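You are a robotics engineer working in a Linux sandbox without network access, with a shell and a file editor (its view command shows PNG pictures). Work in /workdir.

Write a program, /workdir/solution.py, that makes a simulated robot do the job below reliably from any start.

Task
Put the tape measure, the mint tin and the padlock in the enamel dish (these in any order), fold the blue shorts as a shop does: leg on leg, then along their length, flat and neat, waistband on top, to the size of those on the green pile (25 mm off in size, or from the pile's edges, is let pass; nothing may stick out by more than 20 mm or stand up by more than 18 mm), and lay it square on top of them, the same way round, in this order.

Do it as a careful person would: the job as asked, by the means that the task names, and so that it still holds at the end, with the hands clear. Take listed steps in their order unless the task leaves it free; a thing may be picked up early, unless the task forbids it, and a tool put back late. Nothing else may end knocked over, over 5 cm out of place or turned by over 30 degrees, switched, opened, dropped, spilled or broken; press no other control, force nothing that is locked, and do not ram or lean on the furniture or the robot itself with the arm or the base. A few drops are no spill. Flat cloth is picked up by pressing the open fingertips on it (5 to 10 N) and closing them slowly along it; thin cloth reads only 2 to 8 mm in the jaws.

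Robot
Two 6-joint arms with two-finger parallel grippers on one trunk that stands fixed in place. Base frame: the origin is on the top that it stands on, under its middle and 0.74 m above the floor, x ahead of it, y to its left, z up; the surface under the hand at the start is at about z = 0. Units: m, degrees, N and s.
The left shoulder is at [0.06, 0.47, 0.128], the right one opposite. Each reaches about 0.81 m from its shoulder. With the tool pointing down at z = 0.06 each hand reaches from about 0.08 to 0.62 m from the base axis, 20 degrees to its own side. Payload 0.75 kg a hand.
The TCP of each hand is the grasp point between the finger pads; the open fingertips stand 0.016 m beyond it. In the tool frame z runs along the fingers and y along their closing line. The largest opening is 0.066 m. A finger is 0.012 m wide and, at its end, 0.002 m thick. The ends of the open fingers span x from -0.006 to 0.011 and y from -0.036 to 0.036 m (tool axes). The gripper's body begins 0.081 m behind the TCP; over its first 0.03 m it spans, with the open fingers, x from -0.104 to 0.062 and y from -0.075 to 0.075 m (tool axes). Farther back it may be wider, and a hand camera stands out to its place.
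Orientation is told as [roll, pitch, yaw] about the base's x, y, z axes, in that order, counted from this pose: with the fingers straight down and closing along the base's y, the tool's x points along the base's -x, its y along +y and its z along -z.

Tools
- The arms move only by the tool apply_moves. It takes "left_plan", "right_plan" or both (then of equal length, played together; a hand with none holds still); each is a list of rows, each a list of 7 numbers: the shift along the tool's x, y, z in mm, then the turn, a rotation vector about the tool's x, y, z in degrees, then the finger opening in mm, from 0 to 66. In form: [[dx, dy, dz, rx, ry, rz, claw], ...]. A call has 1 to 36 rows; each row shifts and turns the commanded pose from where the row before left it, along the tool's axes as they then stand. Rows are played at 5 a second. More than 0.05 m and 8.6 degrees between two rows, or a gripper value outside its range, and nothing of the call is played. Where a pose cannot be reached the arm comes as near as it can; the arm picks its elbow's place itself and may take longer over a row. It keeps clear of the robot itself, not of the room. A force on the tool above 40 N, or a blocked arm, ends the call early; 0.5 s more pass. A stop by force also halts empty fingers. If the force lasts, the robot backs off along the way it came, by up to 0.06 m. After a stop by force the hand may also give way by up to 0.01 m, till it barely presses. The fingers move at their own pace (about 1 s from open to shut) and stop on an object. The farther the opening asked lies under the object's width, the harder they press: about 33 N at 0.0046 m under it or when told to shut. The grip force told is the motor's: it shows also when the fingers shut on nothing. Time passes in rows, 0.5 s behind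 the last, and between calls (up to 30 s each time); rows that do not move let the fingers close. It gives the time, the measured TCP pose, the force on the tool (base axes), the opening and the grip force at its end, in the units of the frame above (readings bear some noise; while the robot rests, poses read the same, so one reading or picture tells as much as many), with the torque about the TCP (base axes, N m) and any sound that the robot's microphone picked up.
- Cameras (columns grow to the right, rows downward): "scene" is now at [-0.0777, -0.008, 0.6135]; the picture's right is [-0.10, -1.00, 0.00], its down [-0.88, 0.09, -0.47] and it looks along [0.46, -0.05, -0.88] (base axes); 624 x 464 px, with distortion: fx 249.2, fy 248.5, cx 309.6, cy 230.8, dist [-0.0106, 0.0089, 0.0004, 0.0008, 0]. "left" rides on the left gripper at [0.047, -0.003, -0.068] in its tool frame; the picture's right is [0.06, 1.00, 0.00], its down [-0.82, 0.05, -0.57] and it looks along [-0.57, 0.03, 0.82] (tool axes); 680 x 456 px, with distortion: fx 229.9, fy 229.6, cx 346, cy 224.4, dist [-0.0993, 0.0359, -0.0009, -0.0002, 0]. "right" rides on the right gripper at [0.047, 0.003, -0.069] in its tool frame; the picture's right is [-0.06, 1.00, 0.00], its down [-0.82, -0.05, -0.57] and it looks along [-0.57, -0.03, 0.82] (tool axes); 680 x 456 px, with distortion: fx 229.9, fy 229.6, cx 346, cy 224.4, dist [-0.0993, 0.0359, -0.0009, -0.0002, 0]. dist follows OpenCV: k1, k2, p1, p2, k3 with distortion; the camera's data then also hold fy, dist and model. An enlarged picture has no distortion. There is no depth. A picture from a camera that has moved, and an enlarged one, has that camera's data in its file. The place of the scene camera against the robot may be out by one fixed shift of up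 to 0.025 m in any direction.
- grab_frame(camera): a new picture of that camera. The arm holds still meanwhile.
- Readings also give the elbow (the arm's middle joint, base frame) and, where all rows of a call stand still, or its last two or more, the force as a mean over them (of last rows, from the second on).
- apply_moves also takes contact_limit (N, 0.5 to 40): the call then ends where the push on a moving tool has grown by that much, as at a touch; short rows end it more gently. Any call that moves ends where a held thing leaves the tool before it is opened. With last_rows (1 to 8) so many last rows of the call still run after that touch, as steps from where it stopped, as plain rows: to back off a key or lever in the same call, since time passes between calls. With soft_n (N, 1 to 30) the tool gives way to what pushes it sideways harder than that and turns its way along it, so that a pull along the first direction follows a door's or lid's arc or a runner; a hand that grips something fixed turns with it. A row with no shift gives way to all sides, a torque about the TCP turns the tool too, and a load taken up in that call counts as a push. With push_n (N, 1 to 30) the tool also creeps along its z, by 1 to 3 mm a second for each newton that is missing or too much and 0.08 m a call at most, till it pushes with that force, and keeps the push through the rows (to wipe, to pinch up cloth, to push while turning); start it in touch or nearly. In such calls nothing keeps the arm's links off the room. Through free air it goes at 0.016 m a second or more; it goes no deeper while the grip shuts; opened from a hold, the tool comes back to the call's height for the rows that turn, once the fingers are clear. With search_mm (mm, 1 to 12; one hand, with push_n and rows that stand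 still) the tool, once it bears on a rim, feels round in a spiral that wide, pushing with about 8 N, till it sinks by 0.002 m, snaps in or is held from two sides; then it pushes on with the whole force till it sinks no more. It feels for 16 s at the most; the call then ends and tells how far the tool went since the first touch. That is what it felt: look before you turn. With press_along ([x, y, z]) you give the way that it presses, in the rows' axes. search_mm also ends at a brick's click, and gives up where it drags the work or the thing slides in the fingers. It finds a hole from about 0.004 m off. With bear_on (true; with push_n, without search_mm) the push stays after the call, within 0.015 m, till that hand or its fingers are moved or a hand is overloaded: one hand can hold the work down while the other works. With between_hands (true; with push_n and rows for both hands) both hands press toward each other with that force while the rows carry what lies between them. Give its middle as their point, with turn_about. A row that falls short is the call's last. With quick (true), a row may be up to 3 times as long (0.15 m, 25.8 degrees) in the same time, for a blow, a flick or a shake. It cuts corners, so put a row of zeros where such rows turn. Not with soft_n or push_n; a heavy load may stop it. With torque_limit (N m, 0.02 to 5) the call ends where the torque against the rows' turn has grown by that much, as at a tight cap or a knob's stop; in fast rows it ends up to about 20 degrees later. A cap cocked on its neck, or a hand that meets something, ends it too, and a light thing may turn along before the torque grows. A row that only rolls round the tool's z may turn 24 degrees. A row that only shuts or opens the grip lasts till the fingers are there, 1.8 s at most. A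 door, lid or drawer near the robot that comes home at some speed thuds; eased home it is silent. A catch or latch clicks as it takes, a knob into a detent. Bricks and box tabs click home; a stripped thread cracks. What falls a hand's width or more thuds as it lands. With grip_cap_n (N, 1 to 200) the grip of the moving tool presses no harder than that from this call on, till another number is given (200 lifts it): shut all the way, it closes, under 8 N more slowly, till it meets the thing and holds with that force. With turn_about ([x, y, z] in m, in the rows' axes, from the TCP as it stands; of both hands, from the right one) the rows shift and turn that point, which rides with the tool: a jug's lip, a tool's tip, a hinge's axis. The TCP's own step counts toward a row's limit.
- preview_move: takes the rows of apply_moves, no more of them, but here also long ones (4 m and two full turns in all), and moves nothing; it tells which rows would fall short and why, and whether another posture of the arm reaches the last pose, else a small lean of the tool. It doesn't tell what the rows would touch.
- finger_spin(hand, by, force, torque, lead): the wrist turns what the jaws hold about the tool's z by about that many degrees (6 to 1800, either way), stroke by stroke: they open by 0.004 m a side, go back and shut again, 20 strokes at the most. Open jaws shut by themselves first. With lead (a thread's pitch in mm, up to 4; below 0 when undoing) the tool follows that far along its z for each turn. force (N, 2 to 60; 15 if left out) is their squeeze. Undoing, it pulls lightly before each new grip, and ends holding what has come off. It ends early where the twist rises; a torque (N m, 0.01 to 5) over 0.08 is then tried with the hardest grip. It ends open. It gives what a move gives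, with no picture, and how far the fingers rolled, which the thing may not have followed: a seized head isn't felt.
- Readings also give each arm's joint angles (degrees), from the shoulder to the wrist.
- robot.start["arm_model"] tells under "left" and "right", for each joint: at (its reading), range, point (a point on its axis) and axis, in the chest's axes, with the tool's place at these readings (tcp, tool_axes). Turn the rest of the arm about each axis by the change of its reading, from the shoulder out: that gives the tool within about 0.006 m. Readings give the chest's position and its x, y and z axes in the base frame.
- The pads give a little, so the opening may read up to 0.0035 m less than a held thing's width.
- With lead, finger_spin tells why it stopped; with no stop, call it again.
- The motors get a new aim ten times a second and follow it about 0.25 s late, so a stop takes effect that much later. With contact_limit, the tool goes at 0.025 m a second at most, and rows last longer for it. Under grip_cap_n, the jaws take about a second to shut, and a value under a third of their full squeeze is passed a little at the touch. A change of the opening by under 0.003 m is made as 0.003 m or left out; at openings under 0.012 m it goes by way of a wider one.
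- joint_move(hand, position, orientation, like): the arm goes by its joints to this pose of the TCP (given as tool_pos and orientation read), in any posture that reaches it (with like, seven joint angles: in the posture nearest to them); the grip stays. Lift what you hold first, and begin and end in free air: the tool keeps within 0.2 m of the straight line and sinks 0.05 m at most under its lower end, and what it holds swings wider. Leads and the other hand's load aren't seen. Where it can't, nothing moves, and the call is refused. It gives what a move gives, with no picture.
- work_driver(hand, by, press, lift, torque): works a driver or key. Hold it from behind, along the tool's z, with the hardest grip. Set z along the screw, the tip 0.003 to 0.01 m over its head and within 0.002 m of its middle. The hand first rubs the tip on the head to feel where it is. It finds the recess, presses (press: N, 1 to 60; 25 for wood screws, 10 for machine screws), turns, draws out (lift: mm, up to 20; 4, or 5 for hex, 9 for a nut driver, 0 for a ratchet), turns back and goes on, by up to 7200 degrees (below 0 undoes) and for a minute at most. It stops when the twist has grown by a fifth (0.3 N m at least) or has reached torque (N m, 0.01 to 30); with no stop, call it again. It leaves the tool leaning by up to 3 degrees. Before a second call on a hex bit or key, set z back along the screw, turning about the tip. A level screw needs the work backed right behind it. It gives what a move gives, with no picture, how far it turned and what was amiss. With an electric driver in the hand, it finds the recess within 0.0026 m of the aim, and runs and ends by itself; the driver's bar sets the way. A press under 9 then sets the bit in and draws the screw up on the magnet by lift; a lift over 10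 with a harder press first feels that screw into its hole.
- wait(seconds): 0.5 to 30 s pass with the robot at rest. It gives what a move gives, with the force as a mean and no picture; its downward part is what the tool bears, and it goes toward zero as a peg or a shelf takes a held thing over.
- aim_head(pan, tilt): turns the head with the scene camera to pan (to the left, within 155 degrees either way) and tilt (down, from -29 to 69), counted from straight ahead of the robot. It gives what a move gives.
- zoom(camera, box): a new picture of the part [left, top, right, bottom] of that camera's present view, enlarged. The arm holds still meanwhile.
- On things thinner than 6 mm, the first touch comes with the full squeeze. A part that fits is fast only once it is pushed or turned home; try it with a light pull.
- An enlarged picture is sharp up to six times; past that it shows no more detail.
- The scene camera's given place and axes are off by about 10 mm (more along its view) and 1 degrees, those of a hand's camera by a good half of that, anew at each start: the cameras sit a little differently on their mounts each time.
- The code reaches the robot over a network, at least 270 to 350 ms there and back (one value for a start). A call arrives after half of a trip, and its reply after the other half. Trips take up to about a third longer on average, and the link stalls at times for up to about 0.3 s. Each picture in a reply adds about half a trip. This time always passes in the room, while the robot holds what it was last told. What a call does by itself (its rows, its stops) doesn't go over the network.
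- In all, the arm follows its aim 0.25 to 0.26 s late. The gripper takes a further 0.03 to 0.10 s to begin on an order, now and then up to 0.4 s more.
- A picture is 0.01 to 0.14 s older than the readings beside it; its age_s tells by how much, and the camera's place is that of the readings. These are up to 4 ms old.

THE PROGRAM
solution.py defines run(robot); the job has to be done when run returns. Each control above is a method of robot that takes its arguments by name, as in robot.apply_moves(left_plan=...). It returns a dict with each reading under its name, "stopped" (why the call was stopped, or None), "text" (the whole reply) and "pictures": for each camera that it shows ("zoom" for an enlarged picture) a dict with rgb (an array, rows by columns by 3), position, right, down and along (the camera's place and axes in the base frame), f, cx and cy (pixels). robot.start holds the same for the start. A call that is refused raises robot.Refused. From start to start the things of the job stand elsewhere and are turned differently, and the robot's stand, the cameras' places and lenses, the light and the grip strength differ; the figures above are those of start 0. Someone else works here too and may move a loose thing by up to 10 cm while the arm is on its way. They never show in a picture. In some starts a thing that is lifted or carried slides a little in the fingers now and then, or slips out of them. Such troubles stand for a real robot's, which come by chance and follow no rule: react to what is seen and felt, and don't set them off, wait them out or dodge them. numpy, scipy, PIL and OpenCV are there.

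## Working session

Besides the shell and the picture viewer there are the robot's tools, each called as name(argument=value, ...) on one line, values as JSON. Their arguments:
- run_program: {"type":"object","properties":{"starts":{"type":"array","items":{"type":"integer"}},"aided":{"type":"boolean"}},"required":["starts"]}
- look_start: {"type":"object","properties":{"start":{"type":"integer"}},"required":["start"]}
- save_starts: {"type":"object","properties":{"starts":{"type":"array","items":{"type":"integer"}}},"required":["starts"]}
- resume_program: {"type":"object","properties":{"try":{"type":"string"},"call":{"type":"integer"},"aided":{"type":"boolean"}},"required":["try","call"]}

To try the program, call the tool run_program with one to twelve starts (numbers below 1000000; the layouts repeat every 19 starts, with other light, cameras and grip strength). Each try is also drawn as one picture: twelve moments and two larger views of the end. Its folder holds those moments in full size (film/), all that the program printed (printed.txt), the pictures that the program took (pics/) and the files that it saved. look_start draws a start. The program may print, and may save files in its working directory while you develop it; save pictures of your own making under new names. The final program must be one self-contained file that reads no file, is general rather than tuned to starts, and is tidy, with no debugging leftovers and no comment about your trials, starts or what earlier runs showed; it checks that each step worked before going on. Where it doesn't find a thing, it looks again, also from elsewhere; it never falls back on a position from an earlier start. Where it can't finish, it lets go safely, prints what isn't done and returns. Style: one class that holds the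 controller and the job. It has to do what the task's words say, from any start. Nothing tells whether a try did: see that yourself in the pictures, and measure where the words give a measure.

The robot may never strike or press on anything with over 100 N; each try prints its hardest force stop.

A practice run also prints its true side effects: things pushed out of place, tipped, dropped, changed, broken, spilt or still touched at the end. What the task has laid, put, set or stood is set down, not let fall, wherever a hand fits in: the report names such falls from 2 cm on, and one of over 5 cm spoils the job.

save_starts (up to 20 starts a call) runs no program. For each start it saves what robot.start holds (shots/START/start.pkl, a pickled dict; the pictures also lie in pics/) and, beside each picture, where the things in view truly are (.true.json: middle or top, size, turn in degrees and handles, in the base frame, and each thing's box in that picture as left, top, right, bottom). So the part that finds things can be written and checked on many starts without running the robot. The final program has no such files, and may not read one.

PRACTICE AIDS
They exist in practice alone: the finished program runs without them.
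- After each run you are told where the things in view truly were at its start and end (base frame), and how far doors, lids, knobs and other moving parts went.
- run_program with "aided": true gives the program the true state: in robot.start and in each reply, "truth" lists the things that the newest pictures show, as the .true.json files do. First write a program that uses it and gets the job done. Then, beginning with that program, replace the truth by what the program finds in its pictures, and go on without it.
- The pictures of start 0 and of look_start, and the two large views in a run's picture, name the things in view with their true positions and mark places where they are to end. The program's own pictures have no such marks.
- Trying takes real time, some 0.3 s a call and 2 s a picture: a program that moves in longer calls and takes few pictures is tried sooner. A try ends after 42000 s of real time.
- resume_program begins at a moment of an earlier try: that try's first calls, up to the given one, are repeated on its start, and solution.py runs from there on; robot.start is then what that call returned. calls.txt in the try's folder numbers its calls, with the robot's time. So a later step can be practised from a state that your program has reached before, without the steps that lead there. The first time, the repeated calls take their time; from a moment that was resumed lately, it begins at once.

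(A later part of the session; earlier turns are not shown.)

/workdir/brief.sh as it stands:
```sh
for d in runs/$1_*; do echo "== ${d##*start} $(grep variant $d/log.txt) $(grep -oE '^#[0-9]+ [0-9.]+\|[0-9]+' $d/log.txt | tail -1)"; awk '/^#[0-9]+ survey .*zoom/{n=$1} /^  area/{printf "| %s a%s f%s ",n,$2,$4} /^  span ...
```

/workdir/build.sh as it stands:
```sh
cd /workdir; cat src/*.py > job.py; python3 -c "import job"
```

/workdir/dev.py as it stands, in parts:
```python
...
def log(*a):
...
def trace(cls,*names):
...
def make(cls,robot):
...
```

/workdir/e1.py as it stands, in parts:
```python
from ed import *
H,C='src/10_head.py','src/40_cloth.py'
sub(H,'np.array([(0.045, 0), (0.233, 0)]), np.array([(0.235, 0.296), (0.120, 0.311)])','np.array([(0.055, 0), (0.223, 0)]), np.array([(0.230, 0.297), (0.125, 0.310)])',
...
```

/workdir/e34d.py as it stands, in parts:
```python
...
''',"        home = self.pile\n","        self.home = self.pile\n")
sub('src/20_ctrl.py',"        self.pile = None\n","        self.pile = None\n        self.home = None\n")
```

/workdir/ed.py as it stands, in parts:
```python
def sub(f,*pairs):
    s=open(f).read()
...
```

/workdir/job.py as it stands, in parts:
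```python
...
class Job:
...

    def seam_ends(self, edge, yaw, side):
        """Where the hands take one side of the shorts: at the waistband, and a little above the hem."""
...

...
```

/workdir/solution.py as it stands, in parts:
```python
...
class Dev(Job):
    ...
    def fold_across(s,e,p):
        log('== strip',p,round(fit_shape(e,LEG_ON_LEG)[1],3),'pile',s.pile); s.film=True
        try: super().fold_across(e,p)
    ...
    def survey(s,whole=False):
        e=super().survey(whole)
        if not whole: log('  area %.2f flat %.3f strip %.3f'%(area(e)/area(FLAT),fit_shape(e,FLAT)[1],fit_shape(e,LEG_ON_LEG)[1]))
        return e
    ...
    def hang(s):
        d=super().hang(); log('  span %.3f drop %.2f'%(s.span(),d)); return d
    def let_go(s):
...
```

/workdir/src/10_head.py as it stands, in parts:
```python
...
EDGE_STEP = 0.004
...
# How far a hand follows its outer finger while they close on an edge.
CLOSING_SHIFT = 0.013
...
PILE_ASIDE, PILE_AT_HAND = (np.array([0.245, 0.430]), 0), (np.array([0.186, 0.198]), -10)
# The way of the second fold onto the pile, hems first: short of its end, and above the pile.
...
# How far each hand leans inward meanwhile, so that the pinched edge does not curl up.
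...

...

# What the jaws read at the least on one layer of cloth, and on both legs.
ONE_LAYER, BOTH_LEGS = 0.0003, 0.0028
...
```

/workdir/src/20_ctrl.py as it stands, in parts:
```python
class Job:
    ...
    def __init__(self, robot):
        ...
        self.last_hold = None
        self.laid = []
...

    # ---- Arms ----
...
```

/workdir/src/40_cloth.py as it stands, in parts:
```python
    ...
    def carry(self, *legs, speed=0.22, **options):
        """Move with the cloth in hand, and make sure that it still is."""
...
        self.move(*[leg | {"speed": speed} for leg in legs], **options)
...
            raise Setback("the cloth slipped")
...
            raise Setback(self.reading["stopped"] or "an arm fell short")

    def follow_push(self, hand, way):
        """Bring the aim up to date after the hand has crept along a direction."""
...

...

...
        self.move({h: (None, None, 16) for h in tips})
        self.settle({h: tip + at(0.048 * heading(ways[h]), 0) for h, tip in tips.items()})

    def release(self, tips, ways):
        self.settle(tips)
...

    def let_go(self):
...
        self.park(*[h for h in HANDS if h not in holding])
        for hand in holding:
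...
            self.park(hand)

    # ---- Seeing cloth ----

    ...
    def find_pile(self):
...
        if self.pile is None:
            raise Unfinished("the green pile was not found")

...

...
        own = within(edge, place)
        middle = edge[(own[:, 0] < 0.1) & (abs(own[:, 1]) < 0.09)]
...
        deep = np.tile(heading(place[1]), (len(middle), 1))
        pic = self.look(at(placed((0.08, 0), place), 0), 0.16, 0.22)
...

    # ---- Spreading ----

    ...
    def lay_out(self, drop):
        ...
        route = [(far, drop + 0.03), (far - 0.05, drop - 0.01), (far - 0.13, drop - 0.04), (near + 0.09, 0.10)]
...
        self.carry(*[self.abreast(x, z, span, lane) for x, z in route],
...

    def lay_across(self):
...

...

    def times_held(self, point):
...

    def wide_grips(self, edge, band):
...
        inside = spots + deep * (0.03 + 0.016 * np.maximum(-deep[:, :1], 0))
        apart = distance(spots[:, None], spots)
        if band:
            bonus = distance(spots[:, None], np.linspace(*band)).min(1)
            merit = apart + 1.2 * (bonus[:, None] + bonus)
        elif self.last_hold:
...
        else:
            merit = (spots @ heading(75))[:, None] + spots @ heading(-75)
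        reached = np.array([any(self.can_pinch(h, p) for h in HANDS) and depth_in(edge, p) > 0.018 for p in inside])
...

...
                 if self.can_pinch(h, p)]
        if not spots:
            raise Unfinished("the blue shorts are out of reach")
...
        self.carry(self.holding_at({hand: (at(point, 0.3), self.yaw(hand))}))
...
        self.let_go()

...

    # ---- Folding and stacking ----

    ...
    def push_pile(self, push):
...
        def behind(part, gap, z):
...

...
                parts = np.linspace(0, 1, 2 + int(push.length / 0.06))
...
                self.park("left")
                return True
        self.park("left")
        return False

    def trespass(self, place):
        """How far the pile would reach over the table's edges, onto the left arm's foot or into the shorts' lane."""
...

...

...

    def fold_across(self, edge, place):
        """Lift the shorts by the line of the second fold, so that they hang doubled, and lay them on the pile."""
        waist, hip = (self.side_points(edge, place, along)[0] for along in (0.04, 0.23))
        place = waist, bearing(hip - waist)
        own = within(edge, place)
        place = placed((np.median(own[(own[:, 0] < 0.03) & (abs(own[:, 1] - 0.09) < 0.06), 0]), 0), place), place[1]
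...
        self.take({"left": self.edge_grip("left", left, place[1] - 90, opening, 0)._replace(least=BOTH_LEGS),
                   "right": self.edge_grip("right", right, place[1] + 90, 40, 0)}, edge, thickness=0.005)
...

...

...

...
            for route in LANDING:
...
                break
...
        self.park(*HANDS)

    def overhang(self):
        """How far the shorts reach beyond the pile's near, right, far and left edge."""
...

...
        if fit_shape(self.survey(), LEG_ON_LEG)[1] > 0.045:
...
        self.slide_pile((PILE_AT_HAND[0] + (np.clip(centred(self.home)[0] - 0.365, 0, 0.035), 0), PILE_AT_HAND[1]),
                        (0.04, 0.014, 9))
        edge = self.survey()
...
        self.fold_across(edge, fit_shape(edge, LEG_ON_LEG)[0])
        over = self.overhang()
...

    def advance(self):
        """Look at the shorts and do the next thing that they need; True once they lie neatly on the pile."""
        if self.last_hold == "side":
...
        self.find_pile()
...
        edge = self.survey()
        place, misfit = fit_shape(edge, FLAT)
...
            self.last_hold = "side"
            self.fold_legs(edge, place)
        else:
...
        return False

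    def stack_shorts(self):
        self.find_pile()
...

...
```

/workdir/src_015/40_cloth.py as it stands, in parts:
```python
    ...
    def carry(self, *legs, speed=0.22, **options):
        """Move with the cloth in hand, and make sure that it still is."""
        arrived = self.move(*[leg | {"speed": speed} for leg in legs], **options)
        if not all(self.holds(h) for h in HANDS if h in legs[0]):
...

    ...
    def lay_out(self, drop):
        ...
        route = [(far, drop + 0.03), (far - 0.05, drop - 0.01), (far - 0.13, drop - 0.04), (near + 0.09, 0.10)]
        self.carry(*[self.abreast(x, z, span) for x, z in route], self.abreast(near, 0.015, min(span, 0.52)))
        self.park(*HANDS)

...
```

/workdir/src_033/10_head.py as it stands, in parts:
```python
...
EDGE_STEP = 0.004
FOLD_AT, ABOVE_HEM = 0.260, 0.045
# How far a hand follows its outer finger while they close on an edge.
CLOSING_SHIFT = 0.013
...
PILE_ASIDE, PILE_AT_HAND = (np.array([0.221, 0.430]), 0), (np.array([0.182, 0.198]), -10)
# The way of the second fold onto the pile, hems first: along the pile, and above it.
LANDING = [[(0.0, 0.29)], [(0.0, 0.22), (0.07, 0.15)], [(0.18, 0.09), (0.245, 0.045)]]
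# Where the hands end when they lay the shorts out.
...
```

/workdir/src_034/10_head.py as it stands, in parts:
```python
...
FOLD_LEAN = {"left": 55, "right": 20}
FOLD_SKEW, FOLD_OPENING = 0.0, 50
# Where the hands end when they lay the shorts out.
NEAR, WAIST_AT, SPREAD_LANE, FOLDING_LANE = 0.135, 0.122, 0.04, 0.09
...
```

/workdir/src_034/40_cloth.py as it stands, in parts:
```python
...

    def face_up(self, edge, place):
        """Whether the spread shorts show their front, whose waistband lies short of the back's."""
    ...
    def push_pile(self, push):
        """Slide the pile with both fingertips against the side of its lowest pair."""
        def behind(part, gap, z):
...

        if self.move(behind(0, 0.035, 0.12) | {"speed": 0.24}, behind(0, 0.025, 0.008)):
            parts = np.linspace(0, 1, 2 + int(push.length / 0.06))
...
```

```bash
cd /workdir && export OMP_NUM_THREADS=1 && cat > e35a.py <<'E'
from ed import *
H,C,K='src/10_head.py','src/20_ctrl.py','src/40_cloth.py'
sub(H,'FOLD_AT, ABOVE_HEM = 0.260, 0.045\n','''# The line of the second fold runs a little aslant, which swings the hem's corner outward.
FOLD_AT = {"left": 0.261, "right": 0.251}
ABOVE_HEM = 0.045
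''','FOLD_SKEW, FOLD_OPENING = 0.0, 50\n','',
'''# What the jaws read''','''# So many two-handed rounds are tried before the shorts are shaken out by one hand.
PATIENCE = 6

# What the jaws read''')
sub(C,'        self.laid = []\n','        self.laid = []\n        self.patience = PATIENCE\n        self.front_mark = 0.013\n')
between(K,'        arrived = self.move(*[leg | {"speed": speed}','    def follow_push','''        hands = [h for h in HANDS if h in legs[-1]]
        self.move(*[leg | {"speed": speed} for leg in legs], **options)
        if not all(self.holds(h) for h in hands):
            raise Setback("the cloth slipped")
        if any(distance(self.aim[h][0], legs[-1][h][0]) > 0.03 for h in hands):
            raise Setback(self.reading["stopped"] or "an arm fell short")

''')
between(K,'    def let_go(self):','    # ---- Seeing cloth','''    def let_go(self):
        """Lay whatever cloth is still held up between the dish and the pile, and clear the hands away."""
        holding = [h for h in HANDS if self.holds(h) and self.tip(h)[2] > 0.13][:1]
        self.park(*[h for h in HANDS if h not in holding])
        for hand in holding:
            route = [(0.46, 0.0, 0.60), (0.52, -0.02, 0.50), (0.43, 0.0, 0.28), (0.19, 0.04, 0.04)]
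            self.move(self.holding_at({hand: (at(self.tip(hand), max(self.tip(hand)[2], 0.4)), self.yaw(hand))}),
                      *[self.holding_at({hand: ((x, y * SIDE[hand] - 0.01, z), -70 * SIDE[hand])}) for x, y, z in route])
            self.last_hold, self.laid = "any", []
            self.park(hand)

''')
sub(K,'''        """Find the pile; False while the shorts hide its shape, and it keeps its last place."""
        place = self.pile_in(self.look((0.37, 0.44, 0), 0.25, 0.39)) or self.pile_in(self.frame("scene"))
        self.pile = place or self.pile
''','''        """Find the pile; while the shorts hide its shape, it keeps its last place."""
        self.pile = self.pile_in(self.look((0.37, 0.44, 0), 0.25, 0.39)) or self.pile_in(self.frame("scene")) or self.pile
''','        return place is not None\n','')
between(K,'    def face_up(self','    # ---- Spreading','''    def front_sign(self, edge, place):
        """How clearly the spread shorts show their front, whose waistband lies short of the back's."""
        own = within(edge, place)
        middle = edge[(own[:, 0] < 0.1) & (abs(own[:, 1]) < 0.09)]
        if not len(middle):
            return np.inf
        deep = np.tile(heading(place[1]), (len(middle), 1))
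        pic = self.look(at(placed((0.08, 0), place), 0), 0.16, 0.22)
        return max(np.median(self.stitching(pic, middle + short * deep, deep)) for short in np.arange(0.014, 0.05, 0.008))

''')
sub(K,'''        self.carry(*[self.abreast(x, z, span) for x, z in route], self.abreast(near, 0.015, min(span, 0.52)))
''','''        lane, last_span = max(SPREAD_LANE, self.side_lane() + span / 2), min(span, 0.52)
        self.carry(*[self.abreast(x, z, span, lane) for x, z in route],
                   self.abreast(near, 0.015, last_span, min(lane, 0.30 - last_span / 2)))
''')
between(K,'    def times_held(','    # ---- Folding and stacking','''    def corner_grips(self, edge):
        """Grips on the two far corners if they lie abreast, as the ends of a creased waistband do."""
        corners = np.array([edge[np.argmax(edge @ heading(turn))] - 0.04 * heading(turn) for turn in (25, -25)])
        along, across = abs(corners[0] - corners[1])
        return along < 0.06 and across > 0.145 and self.share_out(corners)

    def times_held(self, point):
        """In how many rounds in a row the part of the cloth that lies at a point has been held."""
        gap, times = min([(distance(point, spot), times) for spot, times in self.laid], default=(0, 0))
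        return times if gap < 0.22 else 0

    def wide_grips(self, edge, band):
        """Grips far apart: on the legs if the waistband shows, else on the far tip and a fresh end, or across."""
        spots, deep = edge[::3], inward(edge, 8)[::3]
        inside = spots + deep * (0.03 + 0.016 * np.maximum(-deep[:, :1], 0))
        apart = distance(spots[:, None], spots)
        if band:
            bonus = distance(spots[:, None], np.linspace(*band)).min(1)
            merit = apart + 1.2 * (bonus[:, None] + bonus)
        elif self.last_hold:
            merit = apart + 4 * spots[:, :1] - 0.3 * np.array([self.times_held(p) > 1 for p in inside])
        else:
            merit = (spots @ heading(75))[:, None] + spots @ heading(-75)
        reached = np.array([any(self.can_pinch(h, p) for h in HANDS) and depth_in(edge, p) > 0.018 for p in inside])
        pairs = sorted(np.argwhere(reached[:, None] & reached & (apart > 0.17)), key=lambda pair: -merit[tuple(pair)])
        return next(filter(None, (self.share_out(inside[pair]) for pair in pairs)), None)

    def shake_out(self, edge):
        """Lift the shorts by their top layer with one hand, so that folds fall open, and lay them in the middle."""
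        spots = [(h, p) for h in HANDS for depth in (0.03, 0.07) for p in (edge + depth * inward(edge, 8))[::4]
                 if self.can_pinch(h, p)]
        if not spots:
            raise Unfinished("the blue shorts are out of reach")
        hand, point = max(spots, key=lambda spot: 3 * depth_in(edge, spot[1]) - distance(spot[1], SHOULDER[spot[0]][:2]) / 4)
        self.take({hand: Grip(point, self.outward(hand, point), 34)}, edge, thickness=0.022)
        self.carry(self.holding_at({hand: (at(point, 0.3), self.yaw(hand))}))
        self.patience = PATIENCE
        self.let_go()

    def choose_hold(self, edge, nearly_flat):
        """The best hold that the shorts offer, and its grips."""
        across = self.last_hold == "across"
        if nearly_flat or across or self.last_hold == "waist":
            band = [edge[np.argmax(edge @ heading((ACROSS if across else 180) + turn))] for turn in (-31, 31)]
        else:
            band = area(edge) > 0.27 * area(FLAT) and self.find_waistband(edge)
        if nearly_flat or across or band and (band[1] - band[0])[1] > 0.26:
            grips = self.end_grips(band)
        else:
            grips = not band and self.last_hold == "any" and self.corner_grips(edge)
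        if grips:
            return "waist", grips
        return "legs" if band else "any", self.patience > 0 and self.wide_grips(edge, band)

    def spread(self, edge, nearly_flat, turn_over):
        """One round of taking a better hold, letting the shorts hang out and laying them down.

        A hold by both legs leaves the waistband flat at the far side, and a hold by its ends lays all flat.
        """
        hold, grips = self.choose_hold(edge, nearly_flat)
        if not grips:
            return self.shake_out(edge)
        times = {h: 1 + self.times_held(grips[h].point) for h in HANDS}
        self.last_hold, self.laid, self.patience = None, [], self.patience - 1
        self.take(grips, edge, pitch=self.lean_apart([grip.point for grip in grips.values()]),
                  thickness=0.004 if hold == "waist" else 0.010)
        drop = self.hang()
        if not (hold == "waist" and 0.27 < self.span() < 0.41 and drop > 0.42):
            self.lay_out(drop)
            self.laid = [(self.tip(h)[:2], times[h]) for h in HANDS]
        elif turn_over:
            self.lay_across()
            hold = "across"
        else:
            self.lay_flat()
        self.park(*HANDS)
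        self.last_hold = hold

''')
between(K,'        if self.move(behind(0, 0.035, 0.12)','    def trespass','''        for gap in (0.025, 0.05):
            down = self.move(behind(0, gap + 0.01, 0.12) | {"speed": 0.24}, behind(0, gap, 0.008))
            if down and self.felt_tip("left")[2] < 0.019:
                parts = np.linspace(0, 1, 2 + int(push.length / 0.06))
                done = self.move(*[behind(part, 0, 0.012) for part in parts], behind(1, 0.035, 0.03))
                self.pile = pushed(self.pile, push, 1 if done else 0.5)
                self.park("left")
                return True
        self.park("left")
        return False

''')
sub(K,'''"""Slide the pile with both fingertips against the side of its lowest pair."""''','''"""Slide the pile with both fingertips against the side of its lowest pair; False if they cannot get there."""''')
between(K,'    def fold_across(self','    def overhang','''    def folding_pose(self, hand, tip, yaw):
        """The pose that takes a hand's end of the fold to a point, leaned inward as far as its wrist allows."""
        tip = tip + UP * max(self.aim[hand][0][2] - self.pose(hand)[0][2] - 0.004, 0)
        poses = [self.reaching(hand, tip, tool_axes(yaw, lean, yaw - 90 * SIDE[hand]))
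                 for lean in range(FOLD_LEAN[hand], -1, -5)]
        return min(poses, key=lambda pose: self.strain(hand, *pose))

    def fold_across(self, edge, place):
        """Lift the shorts by the line of the second fold, so that they hang doubled, and lay them on the pile."""
        waist, hip = (self.side_points(edge, place, along)[0] for along in (0.04, 0.23))
        place = waist, bearing(hip - waist)
        own = within(edge, place)
        place = placed((np.median(own[(own[:, 0] < 0.03) & (abs(own[:, 1] - 0.09) < 0.06), 0]), 0), place), place[1]
        right, left = (self.side_points(edge, place, FOLD_AT[h])[i] for i, h in enumerate(("right", "left")))
        opening = np.clip(44 + 1000 * (distance(left, right) - 0.278), 44, 66)
        self.take({"left": self.edge_grip("left", left, place[1] - 90, opening, 0)._replace(least=BOTH_LEGS),
                   "right": self.edge_grip("right", right, place[1] + 90, 40, 0)}, edge, thickness=0.005)
        held = {h: np.array([FOLD_AT[h], within(self.felt_tip(h)[:2], place)[1]]) for h in HANDS}

        def tips(spot, short, z):
            return {h: at(placed(held[h] - (short, 0), spot), z) for h in HANDS}

        def leg(spot, short, z):
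            return {h: (*self.folding_pose(h, tip, spot[1]), None) for h, tip in tips(spot, short, z).items()}

        shift = np.array([0.0, 0.008])
        for leeway in (1.0, 1.15, 1.3, np.inf):
            self.carry(leg(place, 0.02, 0.15), leg(place, 0.09, 0.33), speed=0.18)
            place = placed(shift, self.pile), self.pile[1]
            for route in LANDING:
                self.carry(*[leg(place, short, PILE_TOP + z) for short, z in route], speed=0.15)
            self.settle(tips(place, -0.005, PILE_TOP + 0.020))
            near, right, _, left = self.overhang()
            if max(abs(near) / 0.014, abs(right - left) / 0.016, abs(right + left) / 0.021) < leeway:
                break
            shift = np.clip(shift + (0.5 * near, 0.4 * (right - left)), -0.035, 0.035)
        self.stroke_out(tips(place, -0.005, PILE_TOP + 0.020), {h: place[1] + 90 * SIDE[h] for h in HANDS})
        self.park(*HANDS)

''')
sub(H,'''hems first: along the pile, and above it.
LANDING = [[(0.0, 0.29)], [(0.0, 0.22), (0.07, 0.15)], [(0.18, 0.09), (0.245, 0.045)]]''','''hems first: short of its end, and above the pile.
LANDING = [[(0.256, 0.29)], [(0.256, 0.22), (0.186, 0.15)], [(0.078, 0.09), (0.015, 0.045)]]''')
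between(K,'    def release(self','    def let_go','''    def stroke_out(self, tips, ways):
        """Let go of the cloth at {hand: point} and stroke its edge out along {hand: bearing}."""
        self.move({h: (None, None, 16) for h in tips})
        self.settle({h: tip + at(0.048 * heading(ways[h]), 0) for h, tip in tips.items()})

    def release(self, tips, ways):
        self.settle(tips)
        self.stroke_out(tips, ways)

''')
between(K,'    def advance(self','    def stack_shorts','''    def stack(self):
        """Fold the shorts, which should lie leg on leg, onto the pile; True if they come out neat."""
        if fit_shape(self.survey(), LEG_ON_LEG)[1] > 0.045:
            self.last_hold, self.patience = None, 0
            raise Setback("they do not lie leg on leg")
        self.slide_pile((PILE_AT_HAND[0] + (np.clip(centred(self.home)[0] - 0.365, 0, 0.035), 0), PILE_AT_HAND[1]),
                        (0.04, 0.014, 9))
        edge = self.survey()
        self.patience = 0
        self.fold_across(edge, fit_shape(edge, LEG_ON_LEG)[0])
        over = self.overhang()
        return over.max() < 0.020 and abs(np.r_[over, over[:2] + over[2:]]).max() < 0.025

    def advance(self):
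        """Look at the shorts and do the next thing that they need; True once they lie neatly on the pile."""
        if self.last_hold == "side":
            return self.stack()
        self.find_pile()
        cleared = (placed(FOLDED, self.pile)[:, 1].min() > PILE_ASIDE[0][1] - 0.045
                   or self.push_pile(self.plan_push(PILE_ASIDE, (0.08, 0.02, 12))))
        edge = self.survey()
        place, misfit = fit_shape(edge, FLAT)
        nearly_flat = area(edge) > 0.78 * area(FLAT) and misfit < 0.11
        front = self.front_sign(edge, place) if nearly_flat else np.inf
        if not cleared:
            self.shake_out(edge)
        elif misfit < 0.035 and front > self.front_mark:
            self.last_hold = "side"
            self.fold_legs(edge, place)
        else:
            self.spread(edge, nearly_flat, turn_over=front <= self.front_mark)
            if self.last_hold == "across":
                self.front_mark = 0.95 * front
        return False

''')
E
python e35a.py && sh build.sh; cat sim/fake.py
```

```text
"""Stand-in robot over the local cloth model."""
import sys,json; sys.path[:0]=['/workdir','/workdir/sim']
from cloth import *
import cloth as CL
from job import *
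from mont import mont
cv2.setNumThreads(1)
LAY={int(k):v for k,v in json.load(open('/workdir/layouts.json')).items() if v['pile']}
CAM=json.load(open('/workdir/runs/007_start9/pics/019_scene.json'))
def boxmesh(p,R,lo,hi):
    V,T=prism([(lo[0],lo[1]),(hi[0],lo[1]),(hi[0],hi[1]),(lo[0],hi[1])],lo[2],hi[2]); return p+V@R.T,np.r_[T,[[4,5,6],[4,6,7]]],(45,45,50)
def rod(a,b,r):
    z=unit(b-a); x=unit(np.cross(z,[.01,.02,1])); return boxmesh(a,np.c_[x,np.cross(z,x),z],(-r,-r,0),(r,r,distance(a,b)))
import os; CONE=float(os.environ.get('CONE',45))
BODY=np.array([(x,y,-.081) for x in np.linspace(-.104,.062,6) for y in np.linspace(-.075,.075,5) if abs(y)<.04 or abs(x)<.04])
class Fake:
    class Refused(Exception): pass
    def __init__(s,layout,seed=0,**kw):
        s.rng=np.random.default_rng(seed); L=LAY[layout]; s.c=Cloth(**kw); s.c.scene(L['far'] or .605,tuple(L['pile']),tuple(L['dish'])); s.L=L
        s.t=0; s.notes=[]; s.claw={h:66. for h in HANDS}; s.layers={h:0 for h in HANDS}; s.uv={}; s.ids={}; s.film=[]; s.slip=None; s.noise=.002
        j=Job.__new__(Job); s.P={h:j.rest_pose(h)[:2] for h in HANDS}; s.start=s.reply(); s.off={h:s.rng.normal(0,s.noise,3)*(1,1,0) for h in HANDS}
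    def job(s,cls=Job):
        j=cls(s); j.overview=j.frame('scene'); j.far_edge=s.c.far; d=s.c.dish; j.dish=(np.array(d[:2]),d[2]+90); p=s.c.pile
        j.pile=(p[:2]-turned((.139,.155),p[2]),p[2]); return j
    def note(s,m):
        if not any(n.split(' ',1)[1]==m and s.t-float(n.split()[0])<4 for n in s.notes): s.notes.append(f'{s.t:.0f} {m}')
    def reply(s,stopped=None,text=''):
        r=dict(stopped=stopped,text=text,time=s.t,pictures={})
        for h in HANDS:
            p,R=s.P[h]; r[h+'_tool_pos']=list(p); r[h+'_orientation']=list(Rot.from_matrix(R@FINGERS_DOWN).as_euler('xyz',degrees=True))
            r[h+'_grip_width']=max(s.claw[h]/1000,.0013*s.layers[h]); r[h+'_contact_force']=[0,0,0]
        return r
    def tips(s): return {h:(p+TIP*R[:,2]+s.off[h]+.002*UP,R) for h,(p,R) in s.P.items()}
    def idle(s,T):
        tips=s.tips()
        for _ in range(int(T/.02)): s.c.tick(tips)
        s.t+=T
    def ground(s,p):
        q=s.c.pile; return .032 if depth_in(placed(FOLDED-(.139,.155),(np.array(q[:2]),q[2])),p)>-.003 else .025 if Job.inset(p[:2],(np.array(s.c.dish[:2]),s.c.dish[2]+90))>0 else 0. if p[0]<s.c.far else -.7
    def links(s,h):
        p,R=s.P[h]; q=Job.joints(h,p,R); return SHOULDER[h],SHOULDER[h]+UPPER_ARM*np.r_[np.sin(q[1])*heading(np.degrees(q[0])),np.cos(q[1])],p-WRIST*R[:,2],p-.09*R[:,2]
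    def check(s):
        text=''; pts={}
        for h in HANDS:
            p,R=s.P[h]; q=np.degrees(Job.joints(h,p,R))
            if Job.slack(h,p,R)<-.011: s.note(h+' out of reach'); text='out of reach'
            if q[4]>126 or q[1]>81.2: s.note(f'{h} joint limit {"bend" if q[4]>126 else "lift"}')
            s.q=getattr(s,'q',{})
            if h in s.q and abs(q-s.q[h]).max()>28: s.note(f'{h} fast joint {np.argmax(abs(q-s.q[h]))}')
            s.q[h]=q
            if abs(q[5])>170: s.note(h+' roll limit')
            if abs(q[3])>90 or q[4]<6: s.note(h+' WRIST FLIP')
            B=p+BODY@R.T
            if any(b[2]<s.ground(b)+.003 for b in B[B[:,2]<.04]): s.note(h+' body hits ground')
            t=p+TIP*R[:,2]
            if t[2]<s.ground(t)-.004: s.note(h+' tip hits ground')
            L=s.links(h); A=np.vstack([np.linspace(a,b,8) for a,b in zip(L,L[1:])]); pts[h]=np.r_[np.c_[A,np.full(len(A),.035)],np.c_[B,np.full(len(B),.012)],[[*t,.01]]]
            if (distance(pts[h][:,:2],0)-pts[h][:,3]).min()<.04: s.note(h+' near post')
        a,b=pts.values()
        if (distance(a[:,None,:3],b[None,:,:3])-a[:,3:]-b[:,3]).min()<.005: s.note('arms collide')
        return text
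    def shove(s):
        p,R=s.tips()['left']; c=s.c; vel=p-getattr(s,'lastp',p); s.lastp=p
        if s.claw['left']<65 or p[2]>.03 or R[2,2]<-.95: return
        for y in (-.033,.033)*3:
            q=np.array(c.pile,float); poly=placed(FOLDED-(.139,.155),(q[:2],q[2])); f=(p+y*R[:,1])[:2]; d=depth_in(poly,f)+.004
            if 0<d<.03:
                a=f-q[:2]; ap=turned(a,90); M=np.eye(2)+np.outer(ap,ap)/.135**2; nb=q[2]+(90 if within(f,(q[:2],q[2]))[1]<0 else -97); n=heading(nb+np.clip(wrap(bearing(np.linalg.solve(M,vel[:2]))-nb),-CONE,CONE)); m=ap@n; v=d/(heading(nb)@M@n); w=np.degrees(v*m/.135**2)
                on=np.mean(c.x[:,2]>.03)>.8
                if on: c.x[:,:2]=q[:2]+v*n+turned(c.x[:,:2]-q[:2],w)
                c.scene(c.far,(*(q[:2]+v*n),q[2]+w),c.dish)
    def grasp(s,h,opening):
        c=s.c; p,R=s.tips()[h]; d=c.x[:,:3]-p; y=unit(R[:2,1]); a=d[:,:2]@y; b=d[:,:2]@turned(y,90)
        cand=np.nonzero((abs(a)<max(.014,opening*.0004))&(abs(b)<.013)&(d[:,2]>-.012)&(c.im>0))[0]; cand=cand[np.argsort(np.hypot(a[cand],.6*b[cand]))]; groups=[]
        for i in cand:
            g=[g for g in groups if distance(c.uv[g[0]],c.uv[i])<.042 and c.layer[g[0]]==c.layer[i] and (np.sign(c.uv[g[0],0])*np.sign(c.uv[i,0])>=0)]
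            if not g: groups.append([i])
            elif len(g[0])<2: g[0].append(i)
        groups=sorted(groups,key=lambda g:-c.x[g[0],2])[:10]; s.layers[h]=max(sum(c.layer[g[0]]!=.5 for g in groups),len(groups)>0)
        if groups:
            ids=s.ids[h]=np.concatenate(groups); c.grab(h,p,R,ids); s.uv[h]=sorted({(int(round(c.uv[g[0],0]*25))*4,int(round(c.uv[g[0],1]*25))*4) for g in groups})
    def apply_moves(s,left_plan=None,right_plan=None,push_n=None,press_along=(0,0,1),**kw):
        plans={h:p for h,p in zip(HANDS,(left_plan,right_plan)) if p}; text=''; s.idle(.16); opening=dict(s.claw); stopped=None
        pull=push_n and all(s.claw[h]==0 for h in plans); way={h:s.P[h][1]@press_along for h in plans}
        if pull: pass
        elif push_n:
            for h in plans:
                p,R=s.P[h]; t=p+TIP*R[:,2]; w=R@press_along; s.P[h]=(p+w*min(.08,(t[2]-s.ground(t)-.001)/-w[2]),R)
            s.t+=1.5
        sliding=[h for h in plans if push_n and not pull and plans[h][-1][6]>8]
        for h in sliding: s.grasp(h,20); s.layers[h]=0
        for rows in zip(*plans.values()):
            A=dict(s.P)
            for r in rows:
                if np.linalg.norm(r[:3])>50 or np.linalg.norm(r[3:6])>8.6 or not 0<=r[6]<=66: raise s.Refused(str(r))
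            for t in np.arange(1,11)/10:
                for h,r in zip(plans,rows): s.P[h]=(A[h][0]+A[h][1]@r[:3]*t/1000,A[h][1]@Rot.from_rotvec(np.array(r[3:6])*t,degrees=True).as_matrix())
                s.shove(); s.c.tick(s.tips())
                if pull:
                    c=s.c; a,b=[s.ids[h] for h in HANDS]; st=1.016+.4*((distance(c.x[a,None,:3],c.x[None,b,:3])-distance(c.uv[a,None],c.uv[None,b])).max()-.006)
                    for h in plans: A[h]=(A[h][0]+way[h]*.0028*push_n*.02*np.clip((1.016-st)/.004,-1,1),A[h][1])
            s.t+=.2; text=s.check() or text
            for h,r in zip(plans,rows):
                if r[6]<3<=s.claw[h]: s.grasp(h,opening[h])
                if r[6]>8 and s.layers[h]: s.c.drop(h); s.layers[h]=0
                s.claw[h]=r[6]
            if len(s.c.held)==2:
                c=s.c; st=distance(c.x[c.E[:,0]],c.x[c.E[:,1]])/c.L0; k=np.sort(st)[-25]
                if k>1.10: s.note('taut')
                if k>1.25: s.note('OVERSTRETCH'); s.slip=(0,'left')
            if s.slip and s.t>s.slip[0] and s.layers[s.slip[1]] and s.P[s.slip[1]][0][2]>.06:
                s.c.drop(s.slip[1]); s.layers[s.slip[1]]=0; s.slip=None; stopped='the held thing left the tool'; break
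        for h in sliding: s.c.drop(h)
        s.idle(.66); r=s.reply(stopped,text)
        if push_n and not pull:
            for h in plans: r[h+'_tool_pos']=list(s.P[h][0]+.004*UP)
        return r
    def joint_move(s,hand,position,orientation,like=None):
        s.P[hand]=(np.array(position),Rot.from_euler('xyz',orientation,degrees=True).as_matrix()@FINGERS_DOWN); s.t+=3; s.q={}; return s.reply()
    def shot(s,name,f,centre,size):
        s.idle(.16); ex=props(s.c)
        for h in HANDS:
            p,R=s.P[h]; L=s.links(h); ex+=[rod(a,b,.028) for a,b in zip(L,L[1:])]+[boxmesh(p,R,(-.04,-.075,-.11),(.06,.075,-.081)),boxmesh(p,R,(-.007,-.008-s.claw[h]/2000,-.081),(.009,.008+s.claw[h]/2000,.012))]
        rgb=render(s.c,np.array(CAM['position']),np.array([CAM[k] for k in('right','down','along')]),f,centre,size,ex)
        rgb=np.clip(rgb+s.rng.normal(0,1.5,(*rgb.shape[:2],1)),0,255).astype(np.uint8); s.idle(.3); r=s.reply()
        r['pictures'][name]={k:np.array(CAM[k]) for k in('position','right','down','along')}|dict(rgb=rgb,f=f,cx=centre[0],cy=centre[1]); s.last=rgb; return r
    def grab_frame(s,camera): return s.shot(camera,CAM['f'],np.array([CAM['cx'],CAM['cy']]),(624,464))
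    def zoom(s,camera,box):
        w,h=box[2]-box[0],box[3]-box[1]; k=min(624/w,464/h); return s.shot('zoom',CAM['f']*k,(np.array([CAM['cx'],CAM['cy']])-box[:2])*k,(int(w*k),int(h*k)))
    def snap(s,text='',y=.03,span=.85):
        im=view(s.c,at=(.36,y,0),span=span,size=(400,290))
        for i,t in enumerate(f'{s.t:.0f}s {text}'.split('\n')): cv2.putText(im,t,(3,13+14*i),0,.45,(255,255,255) if i==0 else (0,0,200))
        s.film.append(im)
    def heap(s,seed):
        import os; f=f'/workdir/sim/heaps/{seed}.npy'; c=s.c
        if not os.path.exists(f):
            g=np.random.default_rng(seed); keep=c.far,c.pile,c.dish; c.scene(.9,(5,5,0),(5,-5,0)); c.flat((0.1,0),0); H=Hands(c)
            p=c.x[g.integers(c.n),:2] if seed%2 else c.point(g.normal(0,.05),g.normal(.25,.04))[:2]; H.grab('a',p); H.go(.5,a=(.3,0,.75)); H.go(T=1)
            H.go(.4,a=(*g.normal((.3,0),.03),.2)); H.drop(); H.go(T=1.5); os.makedirs('/workdir/sim/heaps',exist_ok=True); x=c.x[:,:3].copy(); x[:,:2]=turned(x[:,:2]-x[:,:2].mean(0),g.uniform(0,360)); np.save(f,x); c.scene(*keep)
        c.put(np.load(f)+at(s.L['heap'],.001))
```

```bash
cd /workdir && export OMP_NUM_THREADS=1 && python - <<'E'
from ed import *
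sub('src/40_cloth.py','''        if not grips:
            return self.shake_out(edge)''','''        if not grips or self.patience < -3:
            return self.shake_out(edge)''')
E
sh build.sh && cat > sim/p2.py <<'E'
"""folding from flat with one forced re-landing, then a forced redo: p2.py LAYOUTS"""
from fake import *
from multiprocessing import Pool
import traceback,time
def run(k):
    r=Fake(k,k,soft=.3,sub=5,c=.013); j=r.job(); c=r.c; t0=time.time()
    c.flat((-.55,-.5),0); j.front_sign=lambda *a:1; f=j.overhang; seen=[]
    def over():
        o=f(); seen.append(o.round(3).tolist()); return o+(0,.02,0,0) if len(seen)==1 else o
    j.overhang=over
    try:
        j.find_pile(); j.home=j.pile; j.slide_pile(PILE_ASIDE,(.08,.02,12))
        c.flat((.112,.1),r.rng.uniform(-4,4))
        for n in range(5):
            try:
                if j.advance(): r.note('done')
            except Setback as e: r.note(str(e)); j.let_go()
            if n!=2: r.snap(f'{k} top {c.x[:,2].max():.3f} {j.last_hold}\nL{r.uv.get("left")}\nR{r.uv.get("right")}',.2)
    except Exception: traceback.print_exc()
    print(k,round(r.t),round(time.time()-t0),r.notes,seen,flush=True)
    return (r.film+[r.film[0]*0]*4)[:4]
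mont(sum(Pool(2).map(run,map(int,sys.argv[1:]),1),[]),'/workdir/v/a.png',4,400)
E
cd sim && CONE=8 timeout 560 python p2.py 3 13
```

```text
Traceback (most recent call last):
  File "/workdir/sim/p2.py", line 2, in <module>
    from fake import *
  File "/workdir/sim/fake.py", line 9, in <module>
    CAM=json.load(open('/workdir/runs/007_start9/pics/019_scene.json'))
                  ~~~~^^^^^^^^^^^^^^^^^^^^^^^^^^^^^^^^^^^^^^^^^^^^^^^^
FileNotFoundError: [Errno 2] No such file or directory: '/workdir/runs/007_start9/pics/019_scene.json'
```

```bash
cd /workdir && export OMP_NUM_THREADS=1 && python - <<'E'
import json,numpy as np
p,t=np.radians([5,52]); along=[np.cos(t)*np.cos(p),np.cos(t)*np.sin(p),-np.sin(t)]; right=[np.sin(p),-np.cos(p),0]
json.dump(dict(position=[-.07,0,.62],right=right,along=along,down=np.cross(along,right).tolist(),f=249.,cx=310.,cy=231.),open('sim/cam.json','w'))
from ed import *
sub('sim/fake.py','/workdir/runs/007_start9/pics/019_scene.json','/workdir/sim/cam.json')
E
cd sim && CONE=8 timeout 570 python p2.py 3 13
```

```text
3 211 100 ['6 left tip hits ground', '78 left tip hits ground', '118 they do not lie leg on leg', '131 left tip hits ground', '171 left tip hits ground'] [[0.003, -0.013, 0.035, 0.001], [0.005, -0.007, 0.056, 0.012]]
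13 232 454 ['6 left tip hits ground', '104 taut', '109 taut', '113 taut', '117 taut', '121 taut', '125 taut', '139 they do not lie leg on leg', '152 left tip hits ground', '193 left tip hits ground', '225 the fingers came up empty'] [[-0.011, -0.014, 0.069, -0.015], [-0.002, -0.019, 0.07, -0.021], [0.002, -0.017, 0.075, 0.008], [0.005, -0.005, 0.087, -0.034], [-0.006, -0.002, 0.088, -0.039]]
```

View /workdir/v/a.png

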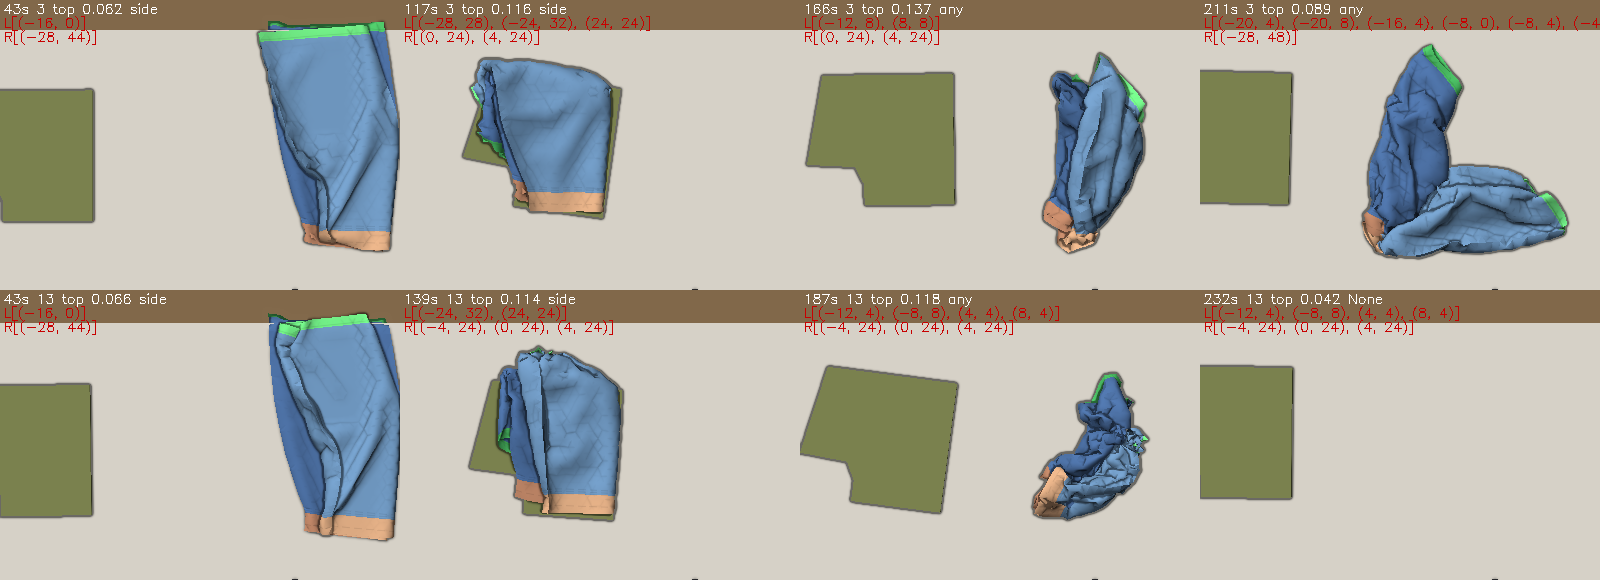

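```bash
cd /workdir && cat > sol035.py <<'E'
import sys; sys.path.insert(0,'/workdir')
from dev import *
import job
STARTS=[115,116,117,120,121,122,125,126,127,129,130,132]
RELAND=(117,122,129); REDO=(121,127)
class Stop(Exception): pass
class Dev(Job):
    def overhang(s):
        o=super().overhang(); held=s.holds('left'); log('== overhang','held' if held else 'free',o)
        if held and s.reland: s.reland=0; return np.array([o[0],(o[1]-o[3])/2+.02,0,(o[3]-o[1])/2+.02])
        return o
    def fold_across(s,e,p):
        log('== strip',p,round(fit_shape(e,LEG_ON_LEG)[1],3),'pile',s.pile); super().fold_across(e,p)
    def stack(s):
        ok=super().stack(); log('== accepted',ok)
        if s.redo: s.redo=0; return False
        return ok
    def survey(s,whole=False):
        e=super().survey(whole)
        if not whole: log('  area %.2f flat %.3f strip %.3f'%(area(e)/area(FLAT),fit_shape(e,FLAT)[1],fit_shape(e,LEG_ON_LEG)[1]))
        return e
    def spread(s,*a,**k):
        if time.time()-s.robot.t0>7800: raise Stop('time')
        super().spread(*a,**k); log('  hold',s.last_hold,[t for _,t in s.laid])
    def shake_out(s,e):
        log('  hold SHAKE'); super().shake_out(e)
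    def hang(s):
        d=super().hang(); log('  span %.3f drop %.2f'%(s.span(),d)); return d
    def let_go(s):
        if sys.exc_info()[1]: log('  setback',sys.exc_info()[1])
        super().let_go()
trace(Dev,'find_waistband','wide_grips','end_grips','corner_grips','seam_ends','plan_push','side_lane','front_sign','push_pile')
def run(robot):
    j=make(Dev,robot); j.reland=j.start_no in RELAND; j.redo=j.start_no in REDO
    try:
        try: j.run()
        except Stop as e: log('STOP',e); print('STOP',e); j.check_dish()
    except Exception: log(traceback.format_exc()); print(traceback.format_exc()[-300:])
E
cp sol035.py solution.py && cp -r src src_035 && sed -i 's#/> side_lane/{printf "FOLD1 "}#/> front_sign/{printf "front%.3f ",$4} /^== accepted/{printf " ACC %s ",$3}#; s#/== overhang/{printf "%s",$0}#/== overhang/{sub(/== overhang/,""); printf "%s",$0}#' brief.sh
```

```text
(no output)
```

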